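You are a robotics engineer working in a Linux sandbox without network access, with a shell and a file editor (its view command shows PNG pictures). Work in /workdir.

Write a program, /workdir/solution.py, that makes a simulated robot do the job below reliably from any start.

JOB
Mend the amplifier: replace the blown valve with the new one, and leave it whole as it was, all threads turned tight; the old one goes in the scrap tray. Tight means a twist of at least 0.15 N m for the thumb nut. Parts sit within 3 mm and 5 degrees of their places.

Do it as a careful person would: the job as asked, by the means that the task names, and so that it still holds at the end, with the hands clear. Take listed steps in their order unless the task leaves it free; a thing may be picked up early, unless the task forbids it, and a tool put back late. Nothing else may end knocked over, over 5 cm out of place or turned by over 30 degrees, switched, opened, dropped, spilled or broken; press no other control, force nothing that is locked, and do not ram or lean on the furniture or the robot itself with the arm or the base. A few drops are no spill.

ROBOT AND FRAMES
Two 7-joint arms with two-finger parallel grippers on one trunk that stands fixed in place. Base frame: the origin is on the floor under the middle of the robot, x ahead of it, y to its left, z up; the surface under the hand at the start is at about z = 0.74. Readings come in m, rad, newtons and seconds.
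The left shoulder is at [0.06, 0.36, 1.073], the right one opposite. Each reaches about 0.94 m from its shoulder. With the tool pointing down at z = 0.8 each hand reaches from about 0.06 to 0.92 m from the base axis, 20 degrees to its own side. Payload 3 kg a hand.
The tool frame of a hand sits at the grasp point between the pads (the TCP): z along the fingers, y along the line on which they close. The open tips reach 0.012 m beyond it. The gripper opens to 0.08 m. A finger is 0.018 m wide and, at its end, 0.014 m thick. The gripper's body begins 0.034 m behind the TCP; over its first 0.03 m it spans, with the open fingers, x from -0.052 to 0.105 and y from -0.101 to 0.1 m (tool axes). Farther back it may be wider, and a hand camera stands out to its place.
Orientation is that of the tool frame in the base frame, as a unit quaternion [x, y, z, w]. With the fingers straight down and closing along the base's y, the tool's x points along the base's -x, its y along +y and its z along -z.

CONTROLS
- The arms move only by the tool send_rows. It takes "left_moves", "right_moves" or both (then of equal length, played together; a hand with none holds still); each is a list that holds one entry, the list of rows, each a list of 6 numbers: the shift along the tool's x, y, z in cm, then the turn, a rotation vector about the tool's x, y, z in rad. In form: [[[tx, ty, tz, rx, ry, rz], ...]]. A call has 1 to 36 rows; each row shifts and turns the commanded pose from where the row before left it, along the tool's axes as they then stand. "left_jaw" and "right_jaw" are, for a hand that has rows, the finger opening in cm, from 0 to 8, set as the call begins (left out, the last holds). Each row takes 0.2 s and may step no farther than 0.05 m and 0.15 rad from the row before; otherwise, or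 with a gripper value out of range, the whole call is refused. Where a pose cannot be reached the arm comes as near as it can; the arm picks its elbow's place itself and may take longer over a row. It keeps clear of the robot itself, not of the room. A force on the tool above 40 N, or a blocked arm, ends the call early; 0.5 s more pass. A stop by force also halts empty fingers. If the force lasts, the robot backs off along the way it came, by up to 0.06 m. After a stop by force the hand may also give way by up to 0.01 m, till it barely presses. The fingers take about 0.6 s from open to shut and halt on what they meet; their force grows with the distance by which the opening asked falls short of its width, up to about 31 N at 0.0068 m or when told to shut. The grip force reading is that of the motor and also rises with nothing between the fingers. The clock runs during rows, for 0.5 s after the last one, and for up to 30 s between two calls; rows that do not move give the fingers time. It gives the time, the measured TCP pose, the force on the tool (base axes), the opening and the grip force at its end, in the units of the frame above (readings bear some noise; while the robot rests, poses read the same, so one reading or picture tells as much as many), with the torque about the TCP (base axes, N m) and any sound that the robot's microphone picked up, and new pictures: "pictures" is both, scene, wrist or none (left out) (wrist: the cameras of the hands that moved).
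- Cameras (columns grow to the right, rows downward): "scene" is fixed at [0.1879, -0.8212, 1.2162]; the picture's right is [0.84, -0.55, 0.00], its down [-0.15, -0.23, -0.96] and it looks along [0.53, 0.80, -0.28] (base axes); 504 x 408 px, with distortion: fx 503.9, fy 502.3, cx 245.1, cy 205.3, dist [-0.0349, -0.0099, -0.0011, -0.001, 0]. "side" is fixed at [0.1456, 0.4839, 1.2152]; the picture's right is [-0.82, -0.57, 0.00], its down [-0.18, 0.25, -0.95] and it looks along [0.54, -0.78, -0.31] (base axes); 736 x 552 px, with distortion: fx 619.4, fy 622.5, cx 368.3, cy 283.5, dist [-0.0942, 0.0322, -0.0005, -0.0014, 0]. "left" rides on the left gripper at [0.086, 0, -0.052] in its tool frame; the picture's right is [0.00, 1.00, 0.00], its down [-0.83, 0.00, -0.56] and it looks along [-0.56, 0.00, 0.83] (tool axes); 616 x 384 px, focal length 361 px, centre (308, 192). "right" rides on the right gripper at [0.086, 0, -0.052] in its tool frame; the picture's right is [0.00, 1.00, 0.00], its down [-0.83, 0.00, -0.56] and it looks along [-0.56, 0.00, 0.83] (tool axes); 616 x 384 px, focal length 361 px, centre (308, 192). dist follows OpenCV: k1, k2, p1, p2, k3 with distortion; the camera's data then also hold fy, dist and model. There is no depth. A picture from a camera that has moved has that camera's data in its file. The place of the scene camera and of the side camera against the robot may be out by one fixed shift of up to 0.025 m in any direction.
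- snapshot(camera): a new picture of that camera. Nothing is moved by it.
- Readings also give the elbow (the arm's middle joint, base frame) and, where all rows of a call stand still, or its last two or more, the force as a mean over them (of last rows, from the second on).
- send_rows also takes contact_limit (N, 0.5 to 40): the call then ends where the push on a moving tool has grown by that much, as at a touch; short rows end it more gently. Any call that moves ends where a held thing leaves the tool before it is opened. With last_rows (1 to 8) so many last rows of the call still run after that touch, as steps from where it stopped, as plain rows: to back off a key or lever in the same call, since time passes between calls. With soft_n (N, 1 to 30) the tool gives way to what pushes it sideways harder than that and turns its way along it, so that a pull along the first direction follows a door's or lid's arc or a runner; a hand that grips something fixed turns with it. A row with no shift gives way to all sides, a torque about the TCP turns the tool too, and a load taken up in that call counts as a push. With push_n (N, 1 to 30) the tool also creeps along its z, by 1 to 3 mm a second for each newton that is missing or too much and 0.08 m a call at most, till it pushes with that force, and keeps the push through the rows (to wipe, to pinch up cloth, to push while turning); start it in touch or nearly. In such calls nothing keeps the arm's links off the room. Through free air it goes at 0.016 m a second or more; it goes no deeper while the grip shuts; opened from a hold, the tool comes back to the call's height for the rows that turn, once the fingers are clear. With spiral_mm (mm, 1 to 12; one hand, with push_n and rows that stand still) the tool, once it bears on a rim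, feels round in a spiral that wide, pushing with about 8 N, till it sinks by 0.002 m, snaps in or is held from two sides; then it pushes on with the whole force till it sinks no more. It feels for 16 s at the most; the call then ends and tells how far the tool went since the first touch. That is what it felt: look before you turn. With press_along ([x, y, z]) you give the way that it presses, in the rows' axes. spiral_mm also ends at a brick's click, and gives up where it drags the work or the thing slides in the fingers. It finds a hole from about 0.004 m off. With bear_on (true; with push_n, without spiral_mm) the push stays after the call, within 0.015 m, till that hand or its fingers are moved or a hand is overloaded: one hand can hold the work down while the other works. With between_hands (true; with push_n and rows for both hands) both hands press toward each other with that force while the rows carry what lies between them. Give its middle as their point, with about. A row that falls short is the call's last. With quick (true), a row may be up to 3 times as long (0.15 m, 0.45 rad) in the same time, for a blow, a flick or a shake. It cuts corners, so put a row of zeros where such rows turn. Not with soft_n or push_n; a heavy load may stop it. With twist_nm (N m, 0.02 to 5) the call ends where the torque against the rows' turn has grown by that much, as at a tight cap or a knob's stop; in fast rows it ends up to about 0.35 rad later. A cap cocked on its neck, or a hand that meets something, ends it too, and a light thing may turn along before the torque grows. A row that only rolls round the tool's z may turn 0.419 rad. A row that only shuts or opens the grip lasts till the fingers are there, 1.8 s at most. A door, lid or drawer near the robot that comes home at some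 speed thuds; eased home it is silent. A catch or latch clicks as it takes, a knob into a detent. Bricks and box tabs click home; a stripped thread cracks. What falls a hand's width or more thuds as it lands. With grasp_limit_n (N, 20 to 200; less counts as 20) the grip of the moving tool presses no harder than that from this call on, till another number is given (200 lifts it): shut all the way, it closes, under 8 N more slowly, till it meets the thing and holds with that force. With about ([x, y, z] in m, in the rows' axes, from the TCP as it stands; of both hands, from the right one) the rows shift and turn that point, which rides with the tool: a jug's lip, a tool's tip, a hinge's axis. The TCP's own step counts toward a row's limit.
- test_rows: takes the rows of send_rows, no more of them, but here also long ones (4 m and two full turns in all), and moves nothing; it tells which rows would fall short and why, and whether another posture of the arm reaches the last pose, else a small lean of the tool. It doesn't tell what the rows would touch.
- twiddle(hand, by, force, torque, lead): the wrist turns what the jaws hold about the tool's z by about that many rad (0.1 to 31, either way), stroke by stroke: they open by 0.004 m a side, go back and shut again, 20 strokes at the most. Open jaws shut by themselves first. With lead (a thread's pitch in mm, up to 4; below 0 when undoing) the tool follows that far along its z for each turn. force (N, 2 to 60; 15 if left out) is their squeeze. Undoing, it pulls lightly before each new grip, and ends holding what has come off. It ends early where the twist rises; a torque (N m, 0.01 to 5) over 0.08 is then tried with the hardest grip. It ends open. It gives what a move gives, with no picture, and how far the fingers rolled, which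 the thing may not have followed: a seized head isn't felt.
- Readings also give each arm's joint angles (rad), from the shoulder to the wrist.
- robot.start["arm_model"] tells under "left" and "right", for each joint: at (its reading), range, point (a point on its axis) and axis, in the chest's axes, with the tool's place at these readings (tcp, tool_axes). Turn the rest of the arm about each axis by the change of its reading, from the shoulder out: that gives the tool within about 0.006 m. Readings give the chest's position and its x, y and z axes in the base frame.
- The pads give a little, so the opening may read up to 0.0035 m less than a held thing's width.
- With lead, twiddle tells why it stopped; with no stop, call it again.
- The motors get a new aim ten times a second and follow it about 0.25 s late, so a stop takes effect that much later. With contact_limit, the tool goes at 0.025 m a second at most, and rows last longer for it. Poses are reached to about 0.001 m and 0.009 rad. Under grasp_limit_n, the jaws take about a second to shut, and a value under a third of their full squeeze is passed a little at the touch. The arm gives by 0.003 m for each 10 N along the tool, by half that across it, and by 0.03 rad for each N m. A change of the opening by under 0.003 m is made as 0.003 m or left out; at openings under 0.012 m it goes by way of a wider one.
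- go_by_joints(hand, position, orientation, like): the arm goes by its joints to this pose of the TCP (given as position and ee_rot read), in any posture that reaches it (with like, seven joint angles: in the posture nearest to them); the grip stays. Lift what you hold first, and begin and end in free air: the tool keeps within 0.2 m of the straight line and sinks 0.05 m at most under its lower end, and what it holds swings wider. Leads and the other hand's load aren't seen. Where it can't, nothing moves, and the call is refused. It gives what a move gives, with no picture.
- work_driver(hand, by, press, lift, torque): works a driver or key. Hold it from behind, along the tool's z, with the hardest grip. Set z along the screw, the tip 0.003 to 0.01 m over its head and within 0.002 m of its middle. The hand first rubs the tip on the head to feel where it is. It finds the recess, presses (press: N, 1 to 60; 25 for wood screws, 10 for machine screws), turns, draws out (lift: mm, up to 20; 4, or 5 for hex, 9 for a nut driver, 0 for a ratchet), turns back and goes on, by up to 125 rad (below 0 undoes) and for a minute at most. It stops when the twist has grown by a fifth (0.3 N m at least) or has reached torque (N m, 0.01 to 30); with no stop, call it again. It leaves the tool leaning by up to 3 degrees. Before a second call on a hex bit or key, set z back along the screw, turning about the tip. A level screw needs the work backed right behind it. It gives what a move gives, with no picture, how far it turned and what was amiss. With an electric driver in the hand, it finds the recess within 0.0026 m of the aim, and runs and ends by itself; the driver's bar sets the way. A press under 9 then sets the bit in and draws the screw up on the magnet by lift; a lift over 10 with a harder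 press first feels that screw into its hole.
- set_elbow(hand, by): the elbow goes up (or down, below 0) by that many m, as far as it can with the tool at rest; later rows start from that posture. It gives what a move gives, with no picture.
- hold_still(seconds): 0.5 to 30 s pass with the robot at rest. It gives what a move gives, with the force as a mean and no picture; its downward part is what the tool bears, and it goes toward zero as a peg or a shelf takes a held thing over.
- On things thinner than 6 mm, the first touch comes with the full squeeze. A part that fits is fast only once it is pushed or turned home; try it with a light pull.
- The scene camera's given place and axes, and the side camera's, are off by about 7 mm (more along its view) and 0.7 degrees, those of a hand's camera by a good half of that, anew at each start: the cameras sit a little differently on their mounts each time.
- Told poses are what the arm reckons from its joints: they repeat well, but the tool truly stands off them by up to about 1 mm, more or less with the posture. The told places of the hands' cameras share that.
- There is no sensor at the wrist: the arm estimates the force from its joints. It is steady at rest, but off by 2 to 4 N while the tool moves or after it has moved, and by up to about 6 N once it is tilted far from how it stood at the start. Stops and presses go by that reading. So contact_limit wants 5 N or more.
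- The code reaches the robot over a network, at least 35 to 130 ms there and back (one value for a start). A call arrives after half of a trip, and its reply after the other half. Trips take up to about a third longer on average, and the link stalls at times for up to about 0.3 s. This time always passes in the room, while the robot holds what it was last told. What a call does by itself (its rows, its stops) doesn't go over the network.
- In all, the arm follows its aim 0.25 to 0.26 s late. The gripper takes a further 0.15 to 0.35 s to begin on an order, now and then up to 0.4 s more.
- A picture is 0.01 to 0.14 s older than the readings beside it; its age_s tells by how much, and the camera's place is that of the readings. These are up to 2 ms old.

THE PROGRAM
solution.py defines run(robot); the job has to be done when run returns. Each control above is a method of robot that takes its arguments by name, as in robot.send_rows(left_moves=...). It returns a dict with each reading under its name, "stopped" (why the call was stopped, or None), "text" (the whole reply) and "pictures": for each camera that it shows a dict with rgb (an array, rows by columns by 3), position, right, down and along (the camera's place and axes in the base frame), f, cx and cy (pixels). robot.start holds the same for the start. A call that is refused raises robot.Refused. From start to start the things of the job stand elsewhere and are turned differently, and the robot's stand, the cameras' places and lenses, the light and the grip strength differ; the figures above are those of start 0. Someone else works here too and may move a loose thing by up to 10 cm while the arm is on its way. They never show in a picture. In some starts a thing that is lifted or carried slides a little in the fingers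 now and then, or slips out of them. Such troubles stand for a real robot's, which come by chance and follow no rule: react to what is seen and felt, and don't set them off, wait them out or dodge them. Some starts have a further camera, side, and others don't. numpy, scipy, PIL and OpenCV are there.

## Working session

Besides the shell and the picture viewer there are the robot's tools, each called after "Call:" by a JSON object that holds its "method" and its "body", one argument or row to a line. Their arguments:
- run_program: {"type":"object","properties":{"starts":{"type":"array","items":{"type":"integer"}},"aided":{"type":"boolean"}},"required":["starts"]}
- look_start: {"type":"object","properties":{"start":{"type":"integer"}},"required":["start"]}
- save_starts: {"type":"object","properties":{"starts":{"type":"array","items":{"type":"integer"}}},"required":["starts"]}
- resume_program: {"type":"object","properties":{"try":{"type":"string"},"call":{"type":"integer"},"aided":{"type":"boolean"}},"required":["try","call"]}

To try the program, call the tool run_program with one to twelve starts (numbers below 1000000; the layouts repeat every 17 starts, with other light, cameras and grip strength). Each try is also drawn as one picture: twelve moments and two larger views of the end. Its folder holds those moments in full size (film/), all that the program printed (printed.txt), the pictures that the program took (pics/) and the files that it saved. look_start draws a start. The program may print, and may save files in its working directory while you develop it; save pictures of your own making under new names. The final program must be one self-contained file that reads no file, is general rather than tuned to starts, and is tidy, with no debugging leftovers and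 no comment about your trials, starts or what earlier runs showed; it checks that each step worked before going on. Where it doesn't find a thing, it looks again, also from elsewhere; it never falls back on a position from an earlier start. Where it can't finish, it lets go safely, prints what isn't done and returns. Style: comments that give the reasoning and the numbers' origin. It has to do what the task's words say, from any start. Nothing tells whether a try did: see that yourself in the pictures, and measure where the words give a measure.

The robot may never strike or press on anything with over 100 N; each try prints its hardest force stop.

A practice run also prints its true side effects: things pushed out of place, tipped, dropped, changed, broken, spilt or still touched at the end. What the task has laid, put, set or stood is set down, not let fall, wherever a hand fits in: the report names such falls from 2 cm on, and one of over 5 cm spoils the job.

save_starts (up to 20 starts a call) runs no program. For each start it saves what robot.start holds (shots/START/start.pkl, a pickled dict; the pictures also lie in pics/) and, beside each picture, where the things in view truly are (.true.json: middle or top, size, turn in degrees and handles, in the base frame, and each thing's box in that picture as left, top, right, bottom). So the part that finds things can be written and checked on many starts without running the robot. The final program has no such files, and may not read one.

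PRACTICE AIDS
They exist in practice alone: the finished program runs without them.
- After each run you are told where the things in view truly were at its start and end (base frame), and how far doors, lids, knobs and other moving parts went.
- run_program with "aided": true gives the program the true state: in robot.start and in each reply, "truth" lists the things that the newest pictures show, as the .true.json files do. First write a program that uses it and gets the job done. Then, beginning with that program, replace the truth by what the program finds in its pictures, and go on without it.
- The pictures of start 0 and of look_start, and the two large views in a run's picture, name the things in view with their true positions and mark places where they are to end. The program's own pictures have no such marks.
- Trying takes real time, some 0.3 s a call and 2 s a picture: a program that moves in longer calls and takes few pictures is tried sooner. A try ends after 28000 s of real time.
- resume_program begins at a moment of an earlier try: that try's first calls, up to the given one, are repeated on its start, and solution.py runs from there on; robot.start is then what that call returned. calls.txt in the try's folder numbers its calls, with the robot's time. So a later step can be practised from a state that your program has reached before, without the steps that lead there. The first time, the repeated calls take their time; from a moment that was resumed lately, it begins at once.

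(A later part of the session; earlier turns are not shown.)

```bash
cd /workdir; cat runs/048_start222/log.txt | sed 's/attempt>put_aside>take>hand_for>find_fallen>//' | cut -c1-270
```

```text
    STEP 3 take off the cage after call 0
#1 t=442 l three_views>views>watch>travel>swing position=[0.3212794912690595, 0.5477269232506643, 1.0620668648490639] orientation=[0.22498714204639192, 0.9743617325787157, 0.0, 0.0] like=[-0.6230284321703472, 0.2, 0, 1.8, 0, 1.5, -1.0768881119202711] p=[0.3206, 0.548, 1
#2 t=444 l three_views>views>watch>travel>move jaw=8.0 p=[0.3218, 0.5473, 1.0621] yaw=-0.460 q7=-0.92 q=-0.4,-0.7,-0.2,2.7,-0.2,1.1 el=1.36 F=[-0.4, -0.1, -1.0] Tz=-0.07 o=0.08 g=0.1 
#3 t=444 PIC p000_left_views-watch.pkl
#4 t=446 l three_views>views>watch>travel>swing position=[0.32083970398359607, 0.4337835056357445, 1.0620668648490639] orientation=[-0.22122475130636096, 0.9752228511522064, 0.0, 0.0] like=[-0.27566727924383594, 0.2, 0, 1.8, 0, 1.5, 0.17047304100623972] p=[0.3213, 0.433
#5 t=446 l three_views>views>watch>travel>move jaw=8.0 p=[0.3203, 0.4339, 1.0623] yaw=0.446 q7=0.17 q=-0.3,-0.9,-0.0,2.9,-0.0,1.2 el=1.33 F=[0.0, 0.3, -1.1] Tz=0.0 o=0.08 g=0.0 
#6 t=446 PIC p001_left_views-watch.pkl
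#7 t=450 l three_views>views>watch>travel>swing position=[0.40601778711169695, 0.6399436178580395, 1.0953044920130703] orientation=[0.6264027915509285, 0.7794995463354704, 0.0, 0.0] like=[-0.6802313048787674, 0.2, 0, 1.8, 0, 1.5, -2.0340909846286914] p=[0.4061, 0.6402, 
#8 t=451 l three_views>views>watch>travel>move jaw=8.0 p=[0.4061, 0.6398, 1.0954] yaw=-1.351 q7=-1.97 q=-0.5,-0.3,-0.2,2.4,-0.1,1.1 el=1.40 F=[0.8, -0.8, -1.0] Tz=0.06 o=0.08 g=0.1 
#9 t=451 PIC p002_left_views-watch.pkl
#10 t=482 l right_cage>come_over_toppled>rise>move  p=[0.4061, 0.6398, 1.1198] yaw=-1.351 q7=-1.97 q=-0.5,-0.4,-0.2,2.3,-0.1,1.2 el=1.40 F=[0.3, -0.3, -1.7] Tz=0.04 o=0.08 g=0.2 
#11 t=486 l right_cage>come_over_toppled>swing position=[0.5869833597727661, 0.43426302859821353, 1.1351785649983228] orientation=[-0.21292883596155934, 0.9133046785022645, -0.09552521139363333, -0.33378257748140794] like=[-0.13999913462670333, 0.2, 0, 1.8, 0, 1.5, 0.33
#13 t=486 l right_cage>come_over_toppled>move jaw=8.0 p=[0.5863, 0.434, 1.1349] yaw=0.471 q7=0.41 q=-0.6,0.4,0.6,1.4,0.1,2.1 el=1.33 F=[1.9, -0.8, -3.9] Tz=-0.24 o=0.08 g=0.0 
#14 t=487 l right_cage>come_over_toppled>move  p=[0.5875, 0.4343, 1.135] yaw=0.471 q7=0.41 q=-0.6,0.4,0.5,1.4,0.1,2.1 el=1.33 F=[1.6, -0.9, -4.1] Tz=-0.24 o=0.08 g=0.0 
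#15 t=488 l right_cage>come_over_toppled>move  p=[0.587, 0.434, 1.1354] yaw=0.462 q7=0.40 q=-0.6,0.4,0.6,1.4,0.1,2.1 el=1.33 F=[1.4, -0.8, -3.6] Tz=-0.24 o=0.08 g=0.0 
#16 t=489 l right_cage>come_over_toppled>move  p=[0.587, 0.4344, 1.1354] yaw=0.471 q7=0.41 q=-0.6,0.4,0.5,1.4,0.1,2.1 el=1.33 F=[1.2, -1.0, -3.7] Tz=-0.22 o=0.08 g=0.1 
#17 t=502 l right_cage contact_limit=8 p=[0.5854, 0.4333, 0.8006] yaw=0.471 q7=0.35 q=-0.6,0.8,0.4,1.7,-0.1,1.4 el=1.24 F=[2.6, -0.1, -2.6] Tz=-0.25 o=0.08 g=0.0 
#18 t=504 l right_cage contact_limit=8 p=[0.5741, 0.427, 0.7849] yaw=0.471 q7=0.35 q=-0.6,0.8,0.4,1.7,-0.1,1.3 el=1.24 F=[3.4, -0.6, -3.1] Tz=-0.3 o=0.08 g=0.1 
#19 t=506 l right_cage>grip jaw=0 p=[0.5742, 0.4271, 0.7852] yaw=0.472 q7=0.35 q=-0.6,0.8,0.4,1.7,-0.1,1.3 el=1.24 F=[3.2, -0.9, -3.2] Tz=-0.35 o=0.07 g=31.0 
    TROUBLE the handle of the cage is not between the fingers
#20 t=506 l attempt>back_off>grip jaw=8.0 p=[0.5742, 0.4271, 0.7852] yaw=0.472 q7=0.35 q=-0.6,0.8,0.4,1.7,-0.1,1.3 el=1.24 F=[3.1, -0.9, -3.5] Tz=-0.32 o=0.08 g=0.0 
#21 t=508 l attempt>back_off  p=[0.5746, 0.4271, 0.8347] yaw=0.472 q7=0.35 q=-0.6,0.7,0.5,1.7,-0.1,1.4 el=1.26 F=[1.0, -0.8, -3.8] Tz=-0.24 o=0.08 g=0.0 
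#23 t=510 l attempt>follow_amp>see_panel>views>watch>travel>rise>move  p=[0.5742, 0.4276, 1.0118] yaw=0.472 q7=0.35 q=-0.7,0.5,0.5,1.7,0.0,1.7 el=1.33 F=[1.9, 0.5, -3.0] Tz=-0.17 o=0.08 g=0.0 
#24 t=513 l attempt>follow_amp>see_panel>views>watch>travel>swing position=[0.45067734783721114, -0.04509720323489273, 1.012] orientation=[-0.14946837320385434, 0.988766507023672, 0.0, 0.0] like=[0.8035167089313283, 0.2, 0, 1.8, 0, 1.5, 1.1035778773874583] p=[0.4507, -0
#25 t=514 l attempt>follow_amp>see_panel>views>watch>travel>move jaw=8.0 p=[0.4505, -0.0445, 0.9716] yaw=0.295 q7=1.10 q=0.8,0.2,0.0,2.1,0.0,0.8 el=1.37 F=[-0.8, 0.2, -0.3] Tz=-0.13 o=0.08 g=0.1 
#26 t=515 l attempt>follow_amp>see_panel>views>watch>travel>move jaw=8.0 p=[0.4509, -0.0444, 0.9691] yaw=0.297 q7=1.10 q=0.8,0.2,0.0,2.1,0.0,0.8 el=1.37 F=[-0.7, 0.3, -0.6] Tz=-0.11 o=0.08 g=0.0 
#27 t=515 PIC p003_left_views-watch.pkl
#28 t=516 l attempt>follow_amp>see_panel>views>watch>travel>rise>move  p=[0.4508, -0.0442, 1.0111] yaw=0.297 q7=1.10 q=0.8,0.1,0.0,2.1,0.0,0.9 el=1.38 F=[-0.2, -0.4, -1.0] Tz=-0.01 o=0.08 g=0.1 
#29 t=517 l attempt>follow_amp>see_panel>views>watch>travel>swing position=[0.45067112054320607, 0.05670843959622621, 1.012] orientation=[0.14940789160356038, 0.988775647923521, 0.0, 0.0] like=[0.6601434125265, 0.2, 0, 1.8, 0, 1.5, 0.36020458098263053] p=[0.4505, 0.0573
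#30 t=518 l attempt>follow_amp>see_panel>views>watch>travel>move jaw=8.0 p=[0.4507, 0.0564, 0.9718] yaw=-0.297 q7=0.37 q=0.7,-0.0,-0.0,2.4,-0.0,0.8 el=1.39 F=[-0.9, -0.5, -0.1] Tz=-0.08 o=0.08 g=0.0 
#31 t=519 l attempt>follow_amp>see_panel>views>watch>travel>move jaw=8.0 p=[0.4507, 0.0565, 0.969] yaw=-0.303 q7=0.36 q=0.7,-0.0,-0.0,2.4,0.0,0.8 el=1.39 F=[-0.7, -0.3, 0.2] Tz=-0.07 o=0.08 g=0.1 
#32 t=519 PIC p004_left_views-watch.pkl
    PANEL ([-0.8, -0.4, 0.0], -0.08, 1.0, 0.78)
#33 t=520 l three_views>views>watch>travel>rise>move  p=[0.4508, 0.056, 1.0119] yaw=-0.303 q7=0.36 q=0.7,-0.1,-0.0,2.3,-0.0,0.9 el=1.40 F=[0.0, 0.2, -2.1] Tz=-0.03 o=0.08 g=0.1 
#34 t=522 l three_views>views>watch>travel>swing position=[0.3772950740970777, 0.43072651476072515, 1.012210424103054] orientation=[0.3799647424176146, 0.9250009700100406, 0.0, 0.0] like=[-0.21931906723263697, 0.2, 0, 1.8, 0, 1.5, -0.9988354270537186] p=[0.3773, 0.4311,
#35 t=523 l three_views>views>watch>travel>move jaw=8.0 p=[0.377, 0.4307, 1.0121] yaw=-0.781 q7=-0.55 q=0.5,-0.8,-0.7,2.8,-0.6,1.1 el=1.34 F=[0.2, -0.5, -1.0] Tz=0.01 o=0.08 g=0.0 
#36 t=523 PIC p005_left_views-watch.pkl
#37 t=526 l three_views>views>watch>travel>swing position=[0.3498212064433171, 0.35038994493383646, 1.012210424103054] orientation=[-0.06020538966770102, 0.9981860102480701, 0.0, 0.0] like=[0.03314641965422785, 0.2, 0, 1.8, 0, 1.5, 0.15363005983314626] p=[0.35, 0.3501, 
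#38 t=527 l three_views>views>watch>travel>move jaw=8.0 p=[0.35, 0.3503, 1.012] yaw=0.120 q7=-0.22 q=-0.5,-0.9,0.5,2.9,0.5,1.1 el=1.33 F=[0.3, -0.5, -0.5] Tz=0.08 o=0.08 g=0.0 
#39 t=527 PIC p006_left_views-watch.pkl
#40 t=529 l three_views>views>watch>travel>swing position=[0.4573029010701735, 0.4591435075370567, 1.012210424103054] orientation=[0.7444816922799457, 0.6676428759898426, 0.0, 0.0] like=[-0.24454695840339377, 0.2, 0, 1.8, 0, 1.5, -1.924063318224476] p=[0.4578, 0.459, 1.
#41 t=530 l three_views>views>watch>travel>move jaw=8.0 p=[0.4569, 0.4595, 1.0122] yaw=-1.681 q7=-1.65 q=0.5,-0.4,-0.7,2.6,-0.4,0.9 el=1.39 F=[0.0, 0.6, -1.6] Tz=0.04 o=0.08 g=0.0 
#42 t=530 PIC p007_left_views-watch.pkl
#44 t=542 l right_cage>come_over_toppled>rise>move  p=[0.4573, 0.4592, 1.1201] yaw=-1.681 q7=-1.64 q=0.5,-0.6,-0.6,2.4,-0.3,1.2 el=1.38 F=[0.0, 0.3, -1.6] Tz=-0.16 o=0.08 g=0.1 
#45 t=544 l right_cage>come_over_toppled>swing position=[0.5870719882617488, 0.43544557359413294, 1.1352467251778953] orientation=[0.9136462008402902, 0.21545010823269933, -0.3312897952115508, 0.09528348304564954] like=[-0.14217515312117573, 0.2, 0, 1.8, 0, 1.5, -2.8090
#47 t=545 l right_cage>come_over_toppled>move jaw=8.0 p=[0.5863, 0.4353, 1.1357] yaw=-2.662 q7=-2.81 q=-0.4,0.4,0.2,1.4,0.2,2.1 el=1.33 F=[2.2, -1.2, -4.3] Tz=-0.4 o=0.08 g=0.1 
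#48 t=546 l right_cage>come_over_toppled>move  p=[0.5867, 0.4362, 1.1358] yaw=-2.669 q7=-2.82 q=-0.4,0.4,0.2,1.4,0.1,2.1 el=1.33 F=[2.5, -1.3, -2.7] Tz=-0.42 o=0.08 g=0.0 
#49 t=546 l right_cage>come_over_toppled>move  p=[0.587, 0.4346, 1.1346] yaw=-2.669 q7=-2.82 q=-0.4,0.4,0.2,1.4,0.2,2.1 el=1.33 F=[2.6, -0.6, -3.0] Tz=-0.35 o=0.08 g=0.0 
#50 t=547 l right_cage>come_over_toppled>move  p=[0.5874, 0.4355, 1.136] yaw=-2.660 q7=-2.81 q=-0.4,0.4,0.2,1.4,0.2,2.1 el=1.33 F=[2.4, -1.7, -2.4] Tz=-0.36 o=0.08 g=0.0 
#51 t=561 l right_cage contact_limit=8 p=[0.5851, 0.4368, 0.8022] yaw=-2.660 q7=-2.90 q=-0.4,0.8,0.2,1.7,0.1,1.4 el=1.25 F=[1.9, 0.2, -2.6] Tz=-0.2 o=0.08 g=0.1 
#52 t=562 l right_cage contact_limit=8 p=[0.5744, 0.4293, 0.787] yaw=-2.660 q7=-2.90 q=-0.4,0.8,0.2,1.7,0.1,1.3 el=1.25 F=[2.8, 0.0, -3.0] Tz=-0.25 o=0.08 g=0.1 
#53 t=564 l right_cage>grip jaw=0 p=[0.5739, 0.4296, 0.7871] yaw=-2.662 q7=-2.90 q=-0.4,0.8,0.2,1.7,0.1,1.3 el=1.25 F=[2.2, -0.9, -2.8] Tz=-0.24 o=0.0701 g=31.0 
    TROUBLE the handle of the cage is not between the fingers
#54 t=565 l attempt>back_off>grip jaw=8.0 p=[0.5739, 0.4297, 0.7871] yaw=-2.662 q7=-2.90 q=-0.4,0.8,0.2,1.7,0.1,1.3 el=1.25 F=[2.3, -0.4, -2.8] Tz=-0.27 o=0.08 g=0.1 
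#55 t=566 l attempt>back_off  p=[0.5745, 0.4303, 0.8371] yaw=-2.662 q7=-2.89 q=-0.4,0.7,0.2,1.8,0.1,1.4 el=1.27 F=[1.9, -0.4, -3.4] Tz=-0.24 o=0.08 g=0.2 
#57 t=568 l attempt>follow_amp>see_panel>views>watch>travel>rise>move  p=[0.5741, 0.4307, 1.0121] yaw=-2.662 q7=-2.85 q=-0.4,0.4,0.3,1.7,0.1,1.7 el=1.33 F=[1.2, -0.2, -4.4] Tz=-0.01 o=0.08 g=0.1 
#58 t=574 l attempt>follow_amp>see_panel>views>watch>travel>swing position=[0.45067734783721114, -0.04509720323489273, 1.012] orientation=[-0.14946837320385434, 0.988766507023672, 0.0, 0.0] like=[0.8035167089313283, 0.2, 0, 1.8, 0, 1.5, 1.1035778773874583] p=[0.4506, -0
#59 t=575 l attempt>follow_amp>see_panel>views>watch>travel>move jaw=8.0 p=[0.4506, -0.0453, 0.9725] yaw=0.299 q7=1.10 q=0.8,0.2,0.0,2.1,-0.0,0.8 el=1.37 F=[0.1, -0.6, -1.1] Tz=-0.05 o=0.08 g=0.1 
#60 t=576 l attempt>follow_amp>see_panel>views>watch>travel>move jaw=8.0 p=[0.4508, -0.0449, 0.9686] yaw=0.299 q7=1.10 q=0.8,0.2,0.0,2.1,-0.0,0.8 el=1.37 F=[0.4, -0.3, -0.9] Tz=-0.12 o=0.08 g=0.0 
#61 t=576 PIC p008_left_views-watch.pkl
#62 t=577 l attempt>follow_amp>see_panel>views>watch>travel>rise>move  p=[0.4507, -0.0447, 1.0122] yaw=0.299 q7=1.10 q=0.8,0.1,0.0,2.1,-0.0,0.9 el=1.38 F=[0.5, -1.0, -2.0] Tz=-0.09 o=0.08 g=0.0 
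#63 t=579 l attempt>follow_amp>see_panel>views>watch>travel>swing position=[0.45067112054320607, 0.05670843959622621, 1.012] orientation=[0.14940789160356038, 0.988775647923521, 0.0, 0.0] like=[0.6601434125265, 0.2, 0, 1.8, 0, 1.5, 0.36020458098263053] p=[0.4508, 0.0567
#64 t=580 l attempt>follow_amp>see_panel>views>watch>travel>move jaw=8.0 p=[0.4508, 0.0566, 0.9716] yaw=-0.295 q7=0.36 q=0.7,-0.0,-0.0,2.4,0.0,0.8 el=1.39 F=[1.1, 0.0, -1.3] Tz=-0.11 o=0.08 g=0.0 
#65 t=580 l attempt>follow_amp>see_panel>views>watch>travel>move jaw=8.0 p=[0.4509, 0.0567, 0.9688] yaw=-0.293 q7=0.36 q=0.7,-0.0,-0.0,2.4,0.0,0.8 el=1.39 F=[1.2, -0.2, -0.3] Tz=-0.1 o=0.08 g=0.0 
#66 t=580 PIC p009_left_views-watch.pkl
    PANEL ([-1.0, -0.4, 0.0], 0.0, 0.99, 0.77)
#67 t=582 l three_views>views>watch>travel>rise>move  p=[0.4504, 0.0571, 1.0119] yaw=-0.293 q7=0.36 q=0.7,-0.1,-0.0,2.3,0.0,0.9 el=1.40 F=[0.9, -0.7, -1.5] Tz=-0.06 o=0.08 g=0.0 
#68 t=584 l three_views>views>watch>travel>swing position=[0.3777282543322233, 0.4312143777138854, 1.012210424103054] orientation=[0.3792589178189519, 0.9252905885476181, 0.0, 0.0] like=[-0.22049203568364667, 0.2, 0, 1.8, 0, 1.5, -0.9984825288138025] p=[0.3779, 0.4321, 
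#69 t=584 l three_views>views>watch>travel>move jaw=8.0 p=[0.3773, 0.4308, 1.0131] yaw=-0.780 q7=-0.55 q=0.5,-0.8,-0.7,2.8,-0.6,1.1 el=1.34 F=[0.7, -0.5, -1.2] Tz=0.09 o=0.08 g=0.0 
#70 t=584 PIC p010_left_views-watch.pkl
#71 t=587 l three_views>views>watch>travel>swing position=[0.3503770015101303, 0.35083597996630106, 1.012210424103054] orientation=[-0.060966921464222036, 0.9981397870474733, 0.0, 0.0] like=[0.03154857109973409, 0.2, 0, 1.8, 0, 1.5, 0.15355807796957877] p=[0.3507, 0.350
#72 t=588 l three_views>views>watch>travel>move jaw=8.0 p=[0.3506, 0.3507, 1.012] yaw=0.116 q7=-0.21 q=-0.5,-0.9,0.5,2.9,0.4,1.1 el=1.33 F=[-0.4, 1.3, -0.9] Tz=-0.02 o=0.08 g=0.1 
#73 t=588 PIC p011_left_views-watch.pkl
#74 t=591 l three_views>views>watch>travel>swing position=[0.4576926276395513, 0.459753418639838, 1.012210424103054] orientation=[0.7439721086471965, 0.6682106715363382, 0.0, 0.0] like=[-0.24576010527511427, 0.2, 0, 1.8, 0, 1.5, -1.9237505984052703] p=[0.458, 0.4599, 1.
#75 t=592 l three_views>views>watch>travel>move jaw=8.0 p=[0.4578, 0.4599, 1.0122] yaw=-1.673 q7=-1.64 q=0.5,-0.4,-0.7,2.6,-0.4,0.9 el=1.39 F=[0.7, 0.1, -0.5] Tz=-0.15 o=0.08 g=0.0 
#76 t=592 PIC p012_left_views-watch.pkl
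#78 t=603 l right_cage>come_over_toppled>rise>move  p=[0.4568, 0.4597, 1.1205] yaw=-1.674 q7=-1.64 q=0.5,-0.6,-0.6,2.4,-0.3,1.2 el=1.38 F=[0.6, 0.1, -1.2] Tz=-0.08 o=0.08 g=0.1 
#79 t=605 l right_cage>come_over_toppled>swing position=[0.586524247465175, 0.43657110527936327, 1.1352382026178554] orientation=[0.9125949064285793, 0.21937548223763778, -0.33145666067172674, 0.09581970908933204] like=[-0.14441509368703115, 0.2, 0, 1.8, 0, 1.5, -2.8033
#81 t=606 l right_cage>come_over_toppled>move jaw=8.0 p=[0.5867, 0.4365, 1.1353] yaw=-2.657 q7=-2.81 q=-0.4,0.4,0.2,1.4,0.2,2.1 el=1.33 F=[2.8, -0.4, -2.8] Tz=-0.1 o=0.08 g=0.1 
#82 t=620 l right_cage contact_limit=8 p=[0.5848, 0.4361, 0.802] yaw=-2.657 q7=-2.90 q=-0.4,0.8,0.2,1.7,0.1,1.4 el=1.25 F=[1.6, 0.3, -2.3] Tz=-0.19 o=0.08 g=0.1 
#83 t=621 l right_cage contact_limit=8 p=[0.5729, 0.4291, 0.7864] yaw=-2.657 q7=-2.90 q=-0.4,0.8,0.2,1.7,0.1,1.3 el=1.25 F=[1.9, 0.2, -1.8] Tz=-0.12 o=0.08 g=0.1 
#84 t=623 l right_cage>grip jaw=0 p=[0.5729, 0.4293, 0.7867] yaw=-2.657 q7=-2.90 q=-0.4,0.8,0.2,1.7,0.1,1.3 el=1.25 F=[2.0, -0.1, -2.0] Tz=-0.13 o=0.0698 g=31.2 
#86 t=628 l right_cage>move  p=[0.5723, 0.4299, 1.1194] yaw=-2.658 q7=-2.82 q=-0.4,0.3,0.3,1.5,0.2,2.0 el=1.34 F=[1.1, -0.9, -7.7] Tz=-0.24 o=0.07 g=30.9 
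#87 t=639 l right_cage>lower contact_limit=8 p=[0.5729, 0.4285, 0.8631] yaw=-2.658 q7=-2.89 q=-0.4,0.6,0.2,1.8,0.1,1.5 el=1.29 F=[2.2, -0.4, -5.5] Tz=-0.23 o=0.07 g=31.1 
Traceback (most recent call last):
  File "/workdir/main.py", line 1221, in right_cage
    hand.move(hand.aim.level(TURNING_HEIGHT), 0.015)
    ~~~~~~~~~^^^^^^^^^^^^^^^^^^^^^^^^^^^^^^^^^^^^^^^
  File "/workdir/main.py", line 677, in move
    stopped = self.send(self.route(goal, step) or next(self.routes(goal, step)), jaw, free=True)["stopped"]
              ~~~~~~~~~^^^^^^^^^^^^^^^^^^^^^^^^^^^^^^^^^^^^^^^^^^^^^^^^^^^^^^^^^^^^^^^^^^^^^^^^^
  File "/workdir/main.py", line 609, in send
    reply = self.call("send_rows", **{f"{self.name}_moves": [batch.tolist()]}, **options)
  File "/workdir/main.py", line 574, in call
    reply = getattr(self.robot, control)(**arguments)
  File "/workdir/wrap.py", line 58, in f
    if s.q is None or s.q[0] is not part.first_held: s.q=(part.first_held,q,tilt)
                                                          ^^^^^^^^^^^^^^^
AttributeError: 'Part' object has no attribute 'first_held'

During handling of the above exception, another exception occurred:

Traceback (most recent call last):
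  File "/workdir/wrap.py", line 128, in run
    try: main.run(px)
         ~~~~~~~~^^^^
  File "/workdir/main.py", line 1823, in run
    job.attempt(steps[0][1])
    ~~~~~~~~~~~^^^^^^^^^^^^^
  File "/workdir/wrap.py", line 111, in attempt
    return oldatt(s,step)
  File "/workdir/main.py", line 1796, in attempt
    return step()
  File "/workdir/main.py", line 1468, in put_aside
    self.set_down(self.take(part, part.spot), part)
                  ~~~~~~~~~^^^^^^^^^^^^^^^^^
  File "/workdir/main.py", line 1267, in take
    hand = self.hand_for(part, goal)
  File "/workdir/main.py", line 1259, in hand_for
    self.find_fallen(self.use(self.nearest(part.pose.p, goal.p)), part)
    ~~~~~~~~~~~~~~~~^^^^^^^^^^^^^^^^^^^^^^^^^^^^^^^^^^^^^^^^^^^^^^^^^^^
  File "/workdir/wrap.py", line 78, in new
    r=old(*a,**k)
  File "/workdir/main.py", line 1174, in find_fallen
    self.right_cage(search_toppled(views, CAGE_CUES, part.solid, target, radius + 0.07))
    ~~~~~~~~~~~~~~~^^^^^^^^^^^^^^^^^^^^^^^^^^^^^^^^^^^^^^^^^^^^^^^^^^^^^^^^^^^^^^^^^^^^^
  File "/workdir/main.py", line 1231, in right_cage
    hand.lower(hand.aim.level(BENCH + grip.p[2]), 0.02, step=0.008, limit=8)
    ~~~~~~~~~~^^^^^^^^^^^^^^^^^^^^^^^^^^^^^^^^^^^^^^^^^^^^^^^^^^^^^^^^^^^^^^
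  File "/workdir/main.py", line 722, in lower
    stopped = self.send(self.line(self.aim, goal.raised(-beyond), step), contact_limit=limit)["stopped"]
              ~~~~~~~~~^^^^^^^^^^^^^^^^^^^^^^^^^^^^^^^^^^^^^^^^^^^^^^^^^^^^^^^^^^^^^^^^^^^^^^
  File "/workdir/main.py", line 609, in send
    reply = self.call("send_rows", **{f"{self.name}_moves": [batch.tolist()]}, **options)
  File "/workdir/main.py", line 574, in call
    reply = getattr(self.robot, control)(**arguments)
  File "/workdir/wrap.py", line 58, in f
    if s.q is None or s.q[0] is not part.first_held: s.q=(part.first_held,q,tilt)
                                                          ^^^^^^^^^^^^^^^
AttributeError: 'Part' object has no attribute 'first_held'
cpu 62
#88 t=639 PIC p013_scene_.pkl
```

```bash
cd /workdir && wc -l main.py wrap.py stub_toppled.py && cat stub_toppled.py && cat wrap.py
```

```text
  1831 main.py
   133 wrap.py
    10 stub_toppled.py
  1974 total
import sys; sys.path.insert(0,'/workdir')
import wrap, main, numpy as np
CASES=[('046_start213',5,'right',None,4),('046_start222',3,'left',(0.44,0.49),3),('031_start9',3,'right',(0.603,0.057),3),('031_start11',3,'right',(0.3695,0.2299),3),('032_start12',3,'left',(0.5061,0.2687),3)]
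def run(robot):
    def off(c): return 0.03 if c[3] is None else main.apart(robot.start[c[2]+'_position'],c[3])
    name,k,h,_,i=min(CASES,key=off); print(name)
    def patch(j):
        j.active=j.hands[h=='right']; p=j.parts[i]; p.seated=False; p.lost=True
        p.pose=main.Pose(main.at(robot.start[h+'_position'],0.96))
    wrap.resume(robot,f'/workdir/runs/{name}/state{k:02d}.st',patch,1)
"""dev only: logs calls, saves pictures and truth"""
import sys,pickle,traceback,inspect,time,math
import numpy as np, cv2
import main
DROP=0
class Proxy:
    def __init__(s,robot):
        s.r=robot; s.start=robot.start; s.Refused=robot.Refused; s.n=0; s.log=open('log.txt','w',buffering=1); s.job=None; s.truth=[]; s.t=0; s.calls=0; s.q=None; s.k=0; s.dropped=-1; s.rng=np.random.default_rng(int(1e6*abs(robot.start['left_position'][0]*robot.start['right_position'][1]))+int(time.time())%1000)
    def where(s):
        out=[]; f=sys._getframe(2)
        while f:
            if f.f_code.co_filename.endswith('main.py') and f.f_code.co_name not in('call','send','run','<lambda>','<genexpr>'): out.append(f.f_code.co_name)
            f=f.f_back
        return '>'.join(out[::-1])
    def drop(s,name,w,kw):
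        "stress test: let go of the load in mid-carry"
        if not DROP or name!='send_rows' or not('carry' in w or w.endswith('lift>move')) or s.dropped==s.k: return
        h='left' if 'left_moves' in kw else 'right'; hh=[x for x in s.job.hands if x.name==h][0]; part=hh.load; rows=kw[h+'_moves'][0]
        if not part or not part.face or len(rows)<2 or s.rng.random()>DROP*(0.4 if 'lift' in w else 1)*(0.3 if part.name=='cage' else 1): return
        s.dropped=s.k; k=int(s.rng.integers(0,len(rows))); go=lambda r,**o:s.r.send_rows(**{h+'_moves':[r]},**o)
        if k: go(rows[:k]); s.calls+=1
        go(rows[k:k+3],**{h+'_jaw':100*part.width+0.5}); s.calls+=1
        rep=dict(go([[0]*6],**{h+'_jaw':0})); rep['stopped']='the held thing left the tool'
        T=[t for t in rep.get('truth') or [] if t['name']==kind(part)]
        print('    DROP',part.name,rep[h+'_position'],w[-22:],[(t['centre'],t['tilt']) for t in T],file=s.log)
        return rep
    def __getattr__(s,name):
        def f(**kw):
            s.calls+=1; w=s.where()
            try: rep=s.drop(name,w,kw) or getattr(s.r,name)(**kw)
            except s.Refused as x: print(f'#{s.calls} REFUSED',w,name,x,kw.get('position'),file=s.log); raise
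            if name=='test_rows':
                if 'every row' not in rep['text']: print(f'#{s.calls} REACH',w,rep['text'][:200],file=s.log)
                return rep
            s.t=rep.get('t',s.t)
            if name=='snapshot':
                cam=kw['camera']; p=dict(rep['pictures'][cam]); s.truth=rep.get('truth') or []
                p['png']=cv2.imencode('.png',p.pop('rgb'))[1]; p['truth']=s.truth; p['where']=w; p['t']=s.t; p['call']=s.calls
                if cam in('left','right'):
                    h=[h for h in s.job.hands if h.name==cam][0]
                    p.update(tcp=h.pose.p,R=h.pose.R,opening=h.read('opening'),hand=cam,mount=h.mount,load=h.load and h.load.name,held=h.load and (h.load.held.p,h.load.held.R),amp=h.amp and (h.amp.p,h.amp.R))
                fn=f"p{s.n:03d}_{cam}_{'-'.join(w.split('>')[:-1][-2:])}.pkl"; s.n+=1
                pickle.dump(p,open(fn,'wb')); print(f'#{s.calls} t={s.t:.0f} PIC {fn}',file=s.log)
                return rep
            h=kw.get('hand') or ('left' if 'left_moves' in kw else 'right'); g=lambda k:rep.get(f'{h}_{k}')
            P=main.Pose(g('position'),main.Rotation.from_quat(g('ee_rot')).as_matrix())
            ex=' | '.join(l for l in rep['text'].split('\n') if not l.startswith(('left','right','chest','t:','stops so')))
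            ex=ex.replace("the force on the tool changed by as much as was asked; the commanded pose now lies on the row's line, as far along as the tool got",'touch')
            o=' '.join(f"{k.split('_')[-1] if 'jaw' in k else k}={round(v,2) if isinstance(v,float) else v}" for k,v in kw.items() if not k.endswith('moves') and k!='hand')
            print(f"#{s.calls} t={s.t:.0f} {h[0]} {w} {o or ''} p={g('position')} yaw={P.yaw:.3f} q7={g('joint angles')[6]:.2f} q={','.join(f'{x:.1f}' for x in g('joint angles')[:6])} el={g('elbow')[2]:.2f} F={g('ft_force')} Tz={g('torque')[2]} o={g('opening')} g={g('finger_force')} {ex[:300]}",file=s.log)
            if 'do_up' in w and (name=='twiddle' or w.endswith('stroke')):
                T=[t for t in rep.get('truth') or [] if t['name']=='thumb nut']
                if T: t=min(T,key=lambda t:np.linalg.norm(t['centre']-P.p)); print('    NUT',t['centre'],t['yaw'],t['tilt'],file=s.log)
            hh=[x for x in s.job.hands if x.name==h][0]; part=hh.load
            T=[t for t in rep.get('truth') or [] if part and t['name']==kind(part)]
            if T:
                t=min(T,key=lambda t:np.linalg.norm(t['centre']-P.p)); q=P.inv()(np.array(t['centre']))*1e3; tilt=t['tilt']-math.degrees(P.tilt)
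                if s.q is None or s.q[0] is not part.first_held: s.q=(part.first_held,q,tilt)
                elif np.linalg.norm(q-s.q[1])>2.2 or abs(tilt-s.q[2])>2.5:
                    print(f'    SLID {part.name} #{s.calls} {w[-40:]} z={P.p[2]:.3f} d={(q-s.q[1]).round(1).tolist()} tilt {s.q[2]:.0f}->{tilt:.0f} o={g("opening")}',file=s.log); s.q=(part.first_held,q,tilt)
            return rep
        return f
KIND={'nut':'thumb nut','cage':'valve cage','retainer':'valve retainer','blown valve':'blown valve','new valve':'valve','scrap tray':'scrap tray'}
def kind(part): return KIND['nut' if part.name.endswith('nut') else part.name]
def compare(px,part,pose):
    hz={'thumb nut':.007,'valve cage':.0745,'valve retainer':.004,'valve':.046,'blown valve':.046,'scrap tray':.0175}[kind(part)]
    c=pose((0,0,hz)); T=[t for t in px.truth if t['name']==kind(part)]
    out=f'{part.name} at {c.round(4).tolist()} yaw {math.degrees(pose.yaw):.1f} tilt {math.degrees(pose.tilt):.1f}'
    if T:
        t=min(T,key=lambda t:np.linalg.norm(t['centre']-c)); out+=f" ERR {((c-t['centre'])*1e3).round(1).tolist()} yaw {main.wrap(math.degrees(pose.yaw)-t['yaw']-90,360):.1f} truetilt {t['tilt']}"
    return out
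def attach(px):
    J=main.Job; say=lambda *a:print('   ',*a,file=px.log)
    def after(name,fn):
        if not hasattr(J,name): return
        raw=J.__dict__[name]; st=isinstance(raw,staticmethod); old=raw.__func__ if st else raw
        def new(*a,**k):
            r=old(*a,**k)
            try: fn(r,*(a if st else a[1:]),**k)
            except Exception: traceback.print_exc(file=px.log)
            return r
        setattr(J,name,staticmethod(new) if st else new)
    init=J.__init__
    def newinit(s,robot): px.job=s; init(s,robot)
    J.__init__=newinit
    after('sight',lambda r,view,part,*a,**k:say('SIGHT',compare(px,part,r)+(' UPTURNED' if part.face is main.UPTURNED else '') if r else f'{part.name} none; truth '+str([(t['centre'],t['tilt']) for t in px.truth if t['name']==kind(part)])))
    def held(tag):
        def f(r,hand,part,*a,**k):
            d=part.held@part.first_held.inv()
            say(tag,r,compare(px,part,hand.pose@part.held),f'sup0 {part.first_seen.support:.2f} slid',(d.p*1e3).round(1).tolist(),np.degrees(main.Pose().turn_to(d)).round(1).tolist())
        return f
    sih=J.__dict__['seen_in_hand'].__func__
    def newsih(view,hand,part,*a):
        r=sih(view,hand,part,*a)
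        if not hand.load: say('HOLD',compare(px,part,hand.pose@part.held),f'sup0 {r.support:.2f}')
        return r
    J.seen_in_hand=staticmethod(newsih)
    after('check_tray',lambda r:say('NOTE tray',px.job.doubts,[(t['centre'],t['tilt']) for t in px.truth if t['name'] in('blown valve','scrap tray')]))
    after('see_panel',lambda r,hand:say('PANEL',r and (((hand.amp.inv()@r).p*1e3).round(1).tolist(),round(math.degrees(r.yaw-hand.amp.yaw),2),round(float(r.support),2),round(float(r.score),2))))
    after('check_hold',held('CHECK'))
    after('find_fallen',lambda r,hand,part:say('FALLEN',compare(px,part,part.pose)))
    after('read_mark',lambda r,hand,part:say('MARK',compare(px,part,part.pose)))
    after('calibrate',lambda r,hand:say('CAL',hand.name,(hand.mount*1e3).round(1).tolist(),hand.amp.p.round(4).tolist(),round(math.degrees(hand.amp.yaw),2),[t['centre'] for t in px.truth if t['name']=='valve cage']))
    after('free_spot',lambda r,part,*a:say('SPOT',part.name,r.p.round(3).tolist(),round(r.yaw,2)))
    oldatt=J.attempt
    def attempt(s,step):
        C=lambda p:p and main.Pose(p.p,p.R)
        st=dict(hands=[dict(mount=h.mount,amp=C(h.amp),panel=C(h.panel)) for h in s.hands],job=dict(amp=C(s.amp),bare=s.bare,inland=s.inland,clutter=s.clutter),
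                parts=[dict(pose=C(p.pose),seat=C(p.seat),spot=C(p.spot),seated=p.seated,risen=p.risen,lost=p.lost) for p in s.parts],active=s.hands.index(s.active),k=px.k)
        pickle.dump(st,open(f'state{px.k:02d}.st','wb')); say('STEP',px.k,s.steps()[px.k%15][0],'after call',px.calls); px.k+=1
        return oldatt(s,step)
    J.attempt=attempt
    oldinit=Exception.__init__
    def tinit(s,*a): oldinit(s,*a); say('TROUBLE',*a)
    main.Trouble.__init__=main.Slipped.__init__=tinit
def resume(robot,path,patch=None,n=99):
    "go on from a saved step"
    st=pickle.load(open(path,'rb')); init=main.Job.__init__; steps=main.Job.steps; first=[True]
    def newinit(s,robot):
        init(s,robot); s.__dict__.update(st['job']); s.active=s.hands[st['active']]; robot.k=st['k']
        for o,d in zip(s.hands+s.parts,st['hands']+st['parts']): o.__dict__.update(d)
        if patch: patch(s)
    def newsteps(s):
        k=st['k'] if first[0] else 0; m=n if first[0] else 99; first[0]=False; return steps(s)[k:k+m]
    main.Job.__init__=newinit; main.Job.steps=newsteps; run(robot)
def run(robot):
    px=Proxy(robot); attach(px); t0=time.process_time()
    try: main.run(px)
    except Exception: traceback.print_exc(file=px.log); print(traceback.format_exc()[-300:])
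    print(f'cpu {time.process_time()-t0:.0f}',file=px.log)
    try:
        for c in('scene',): px.snapshot(camera=c)
    except Exception: pass
```

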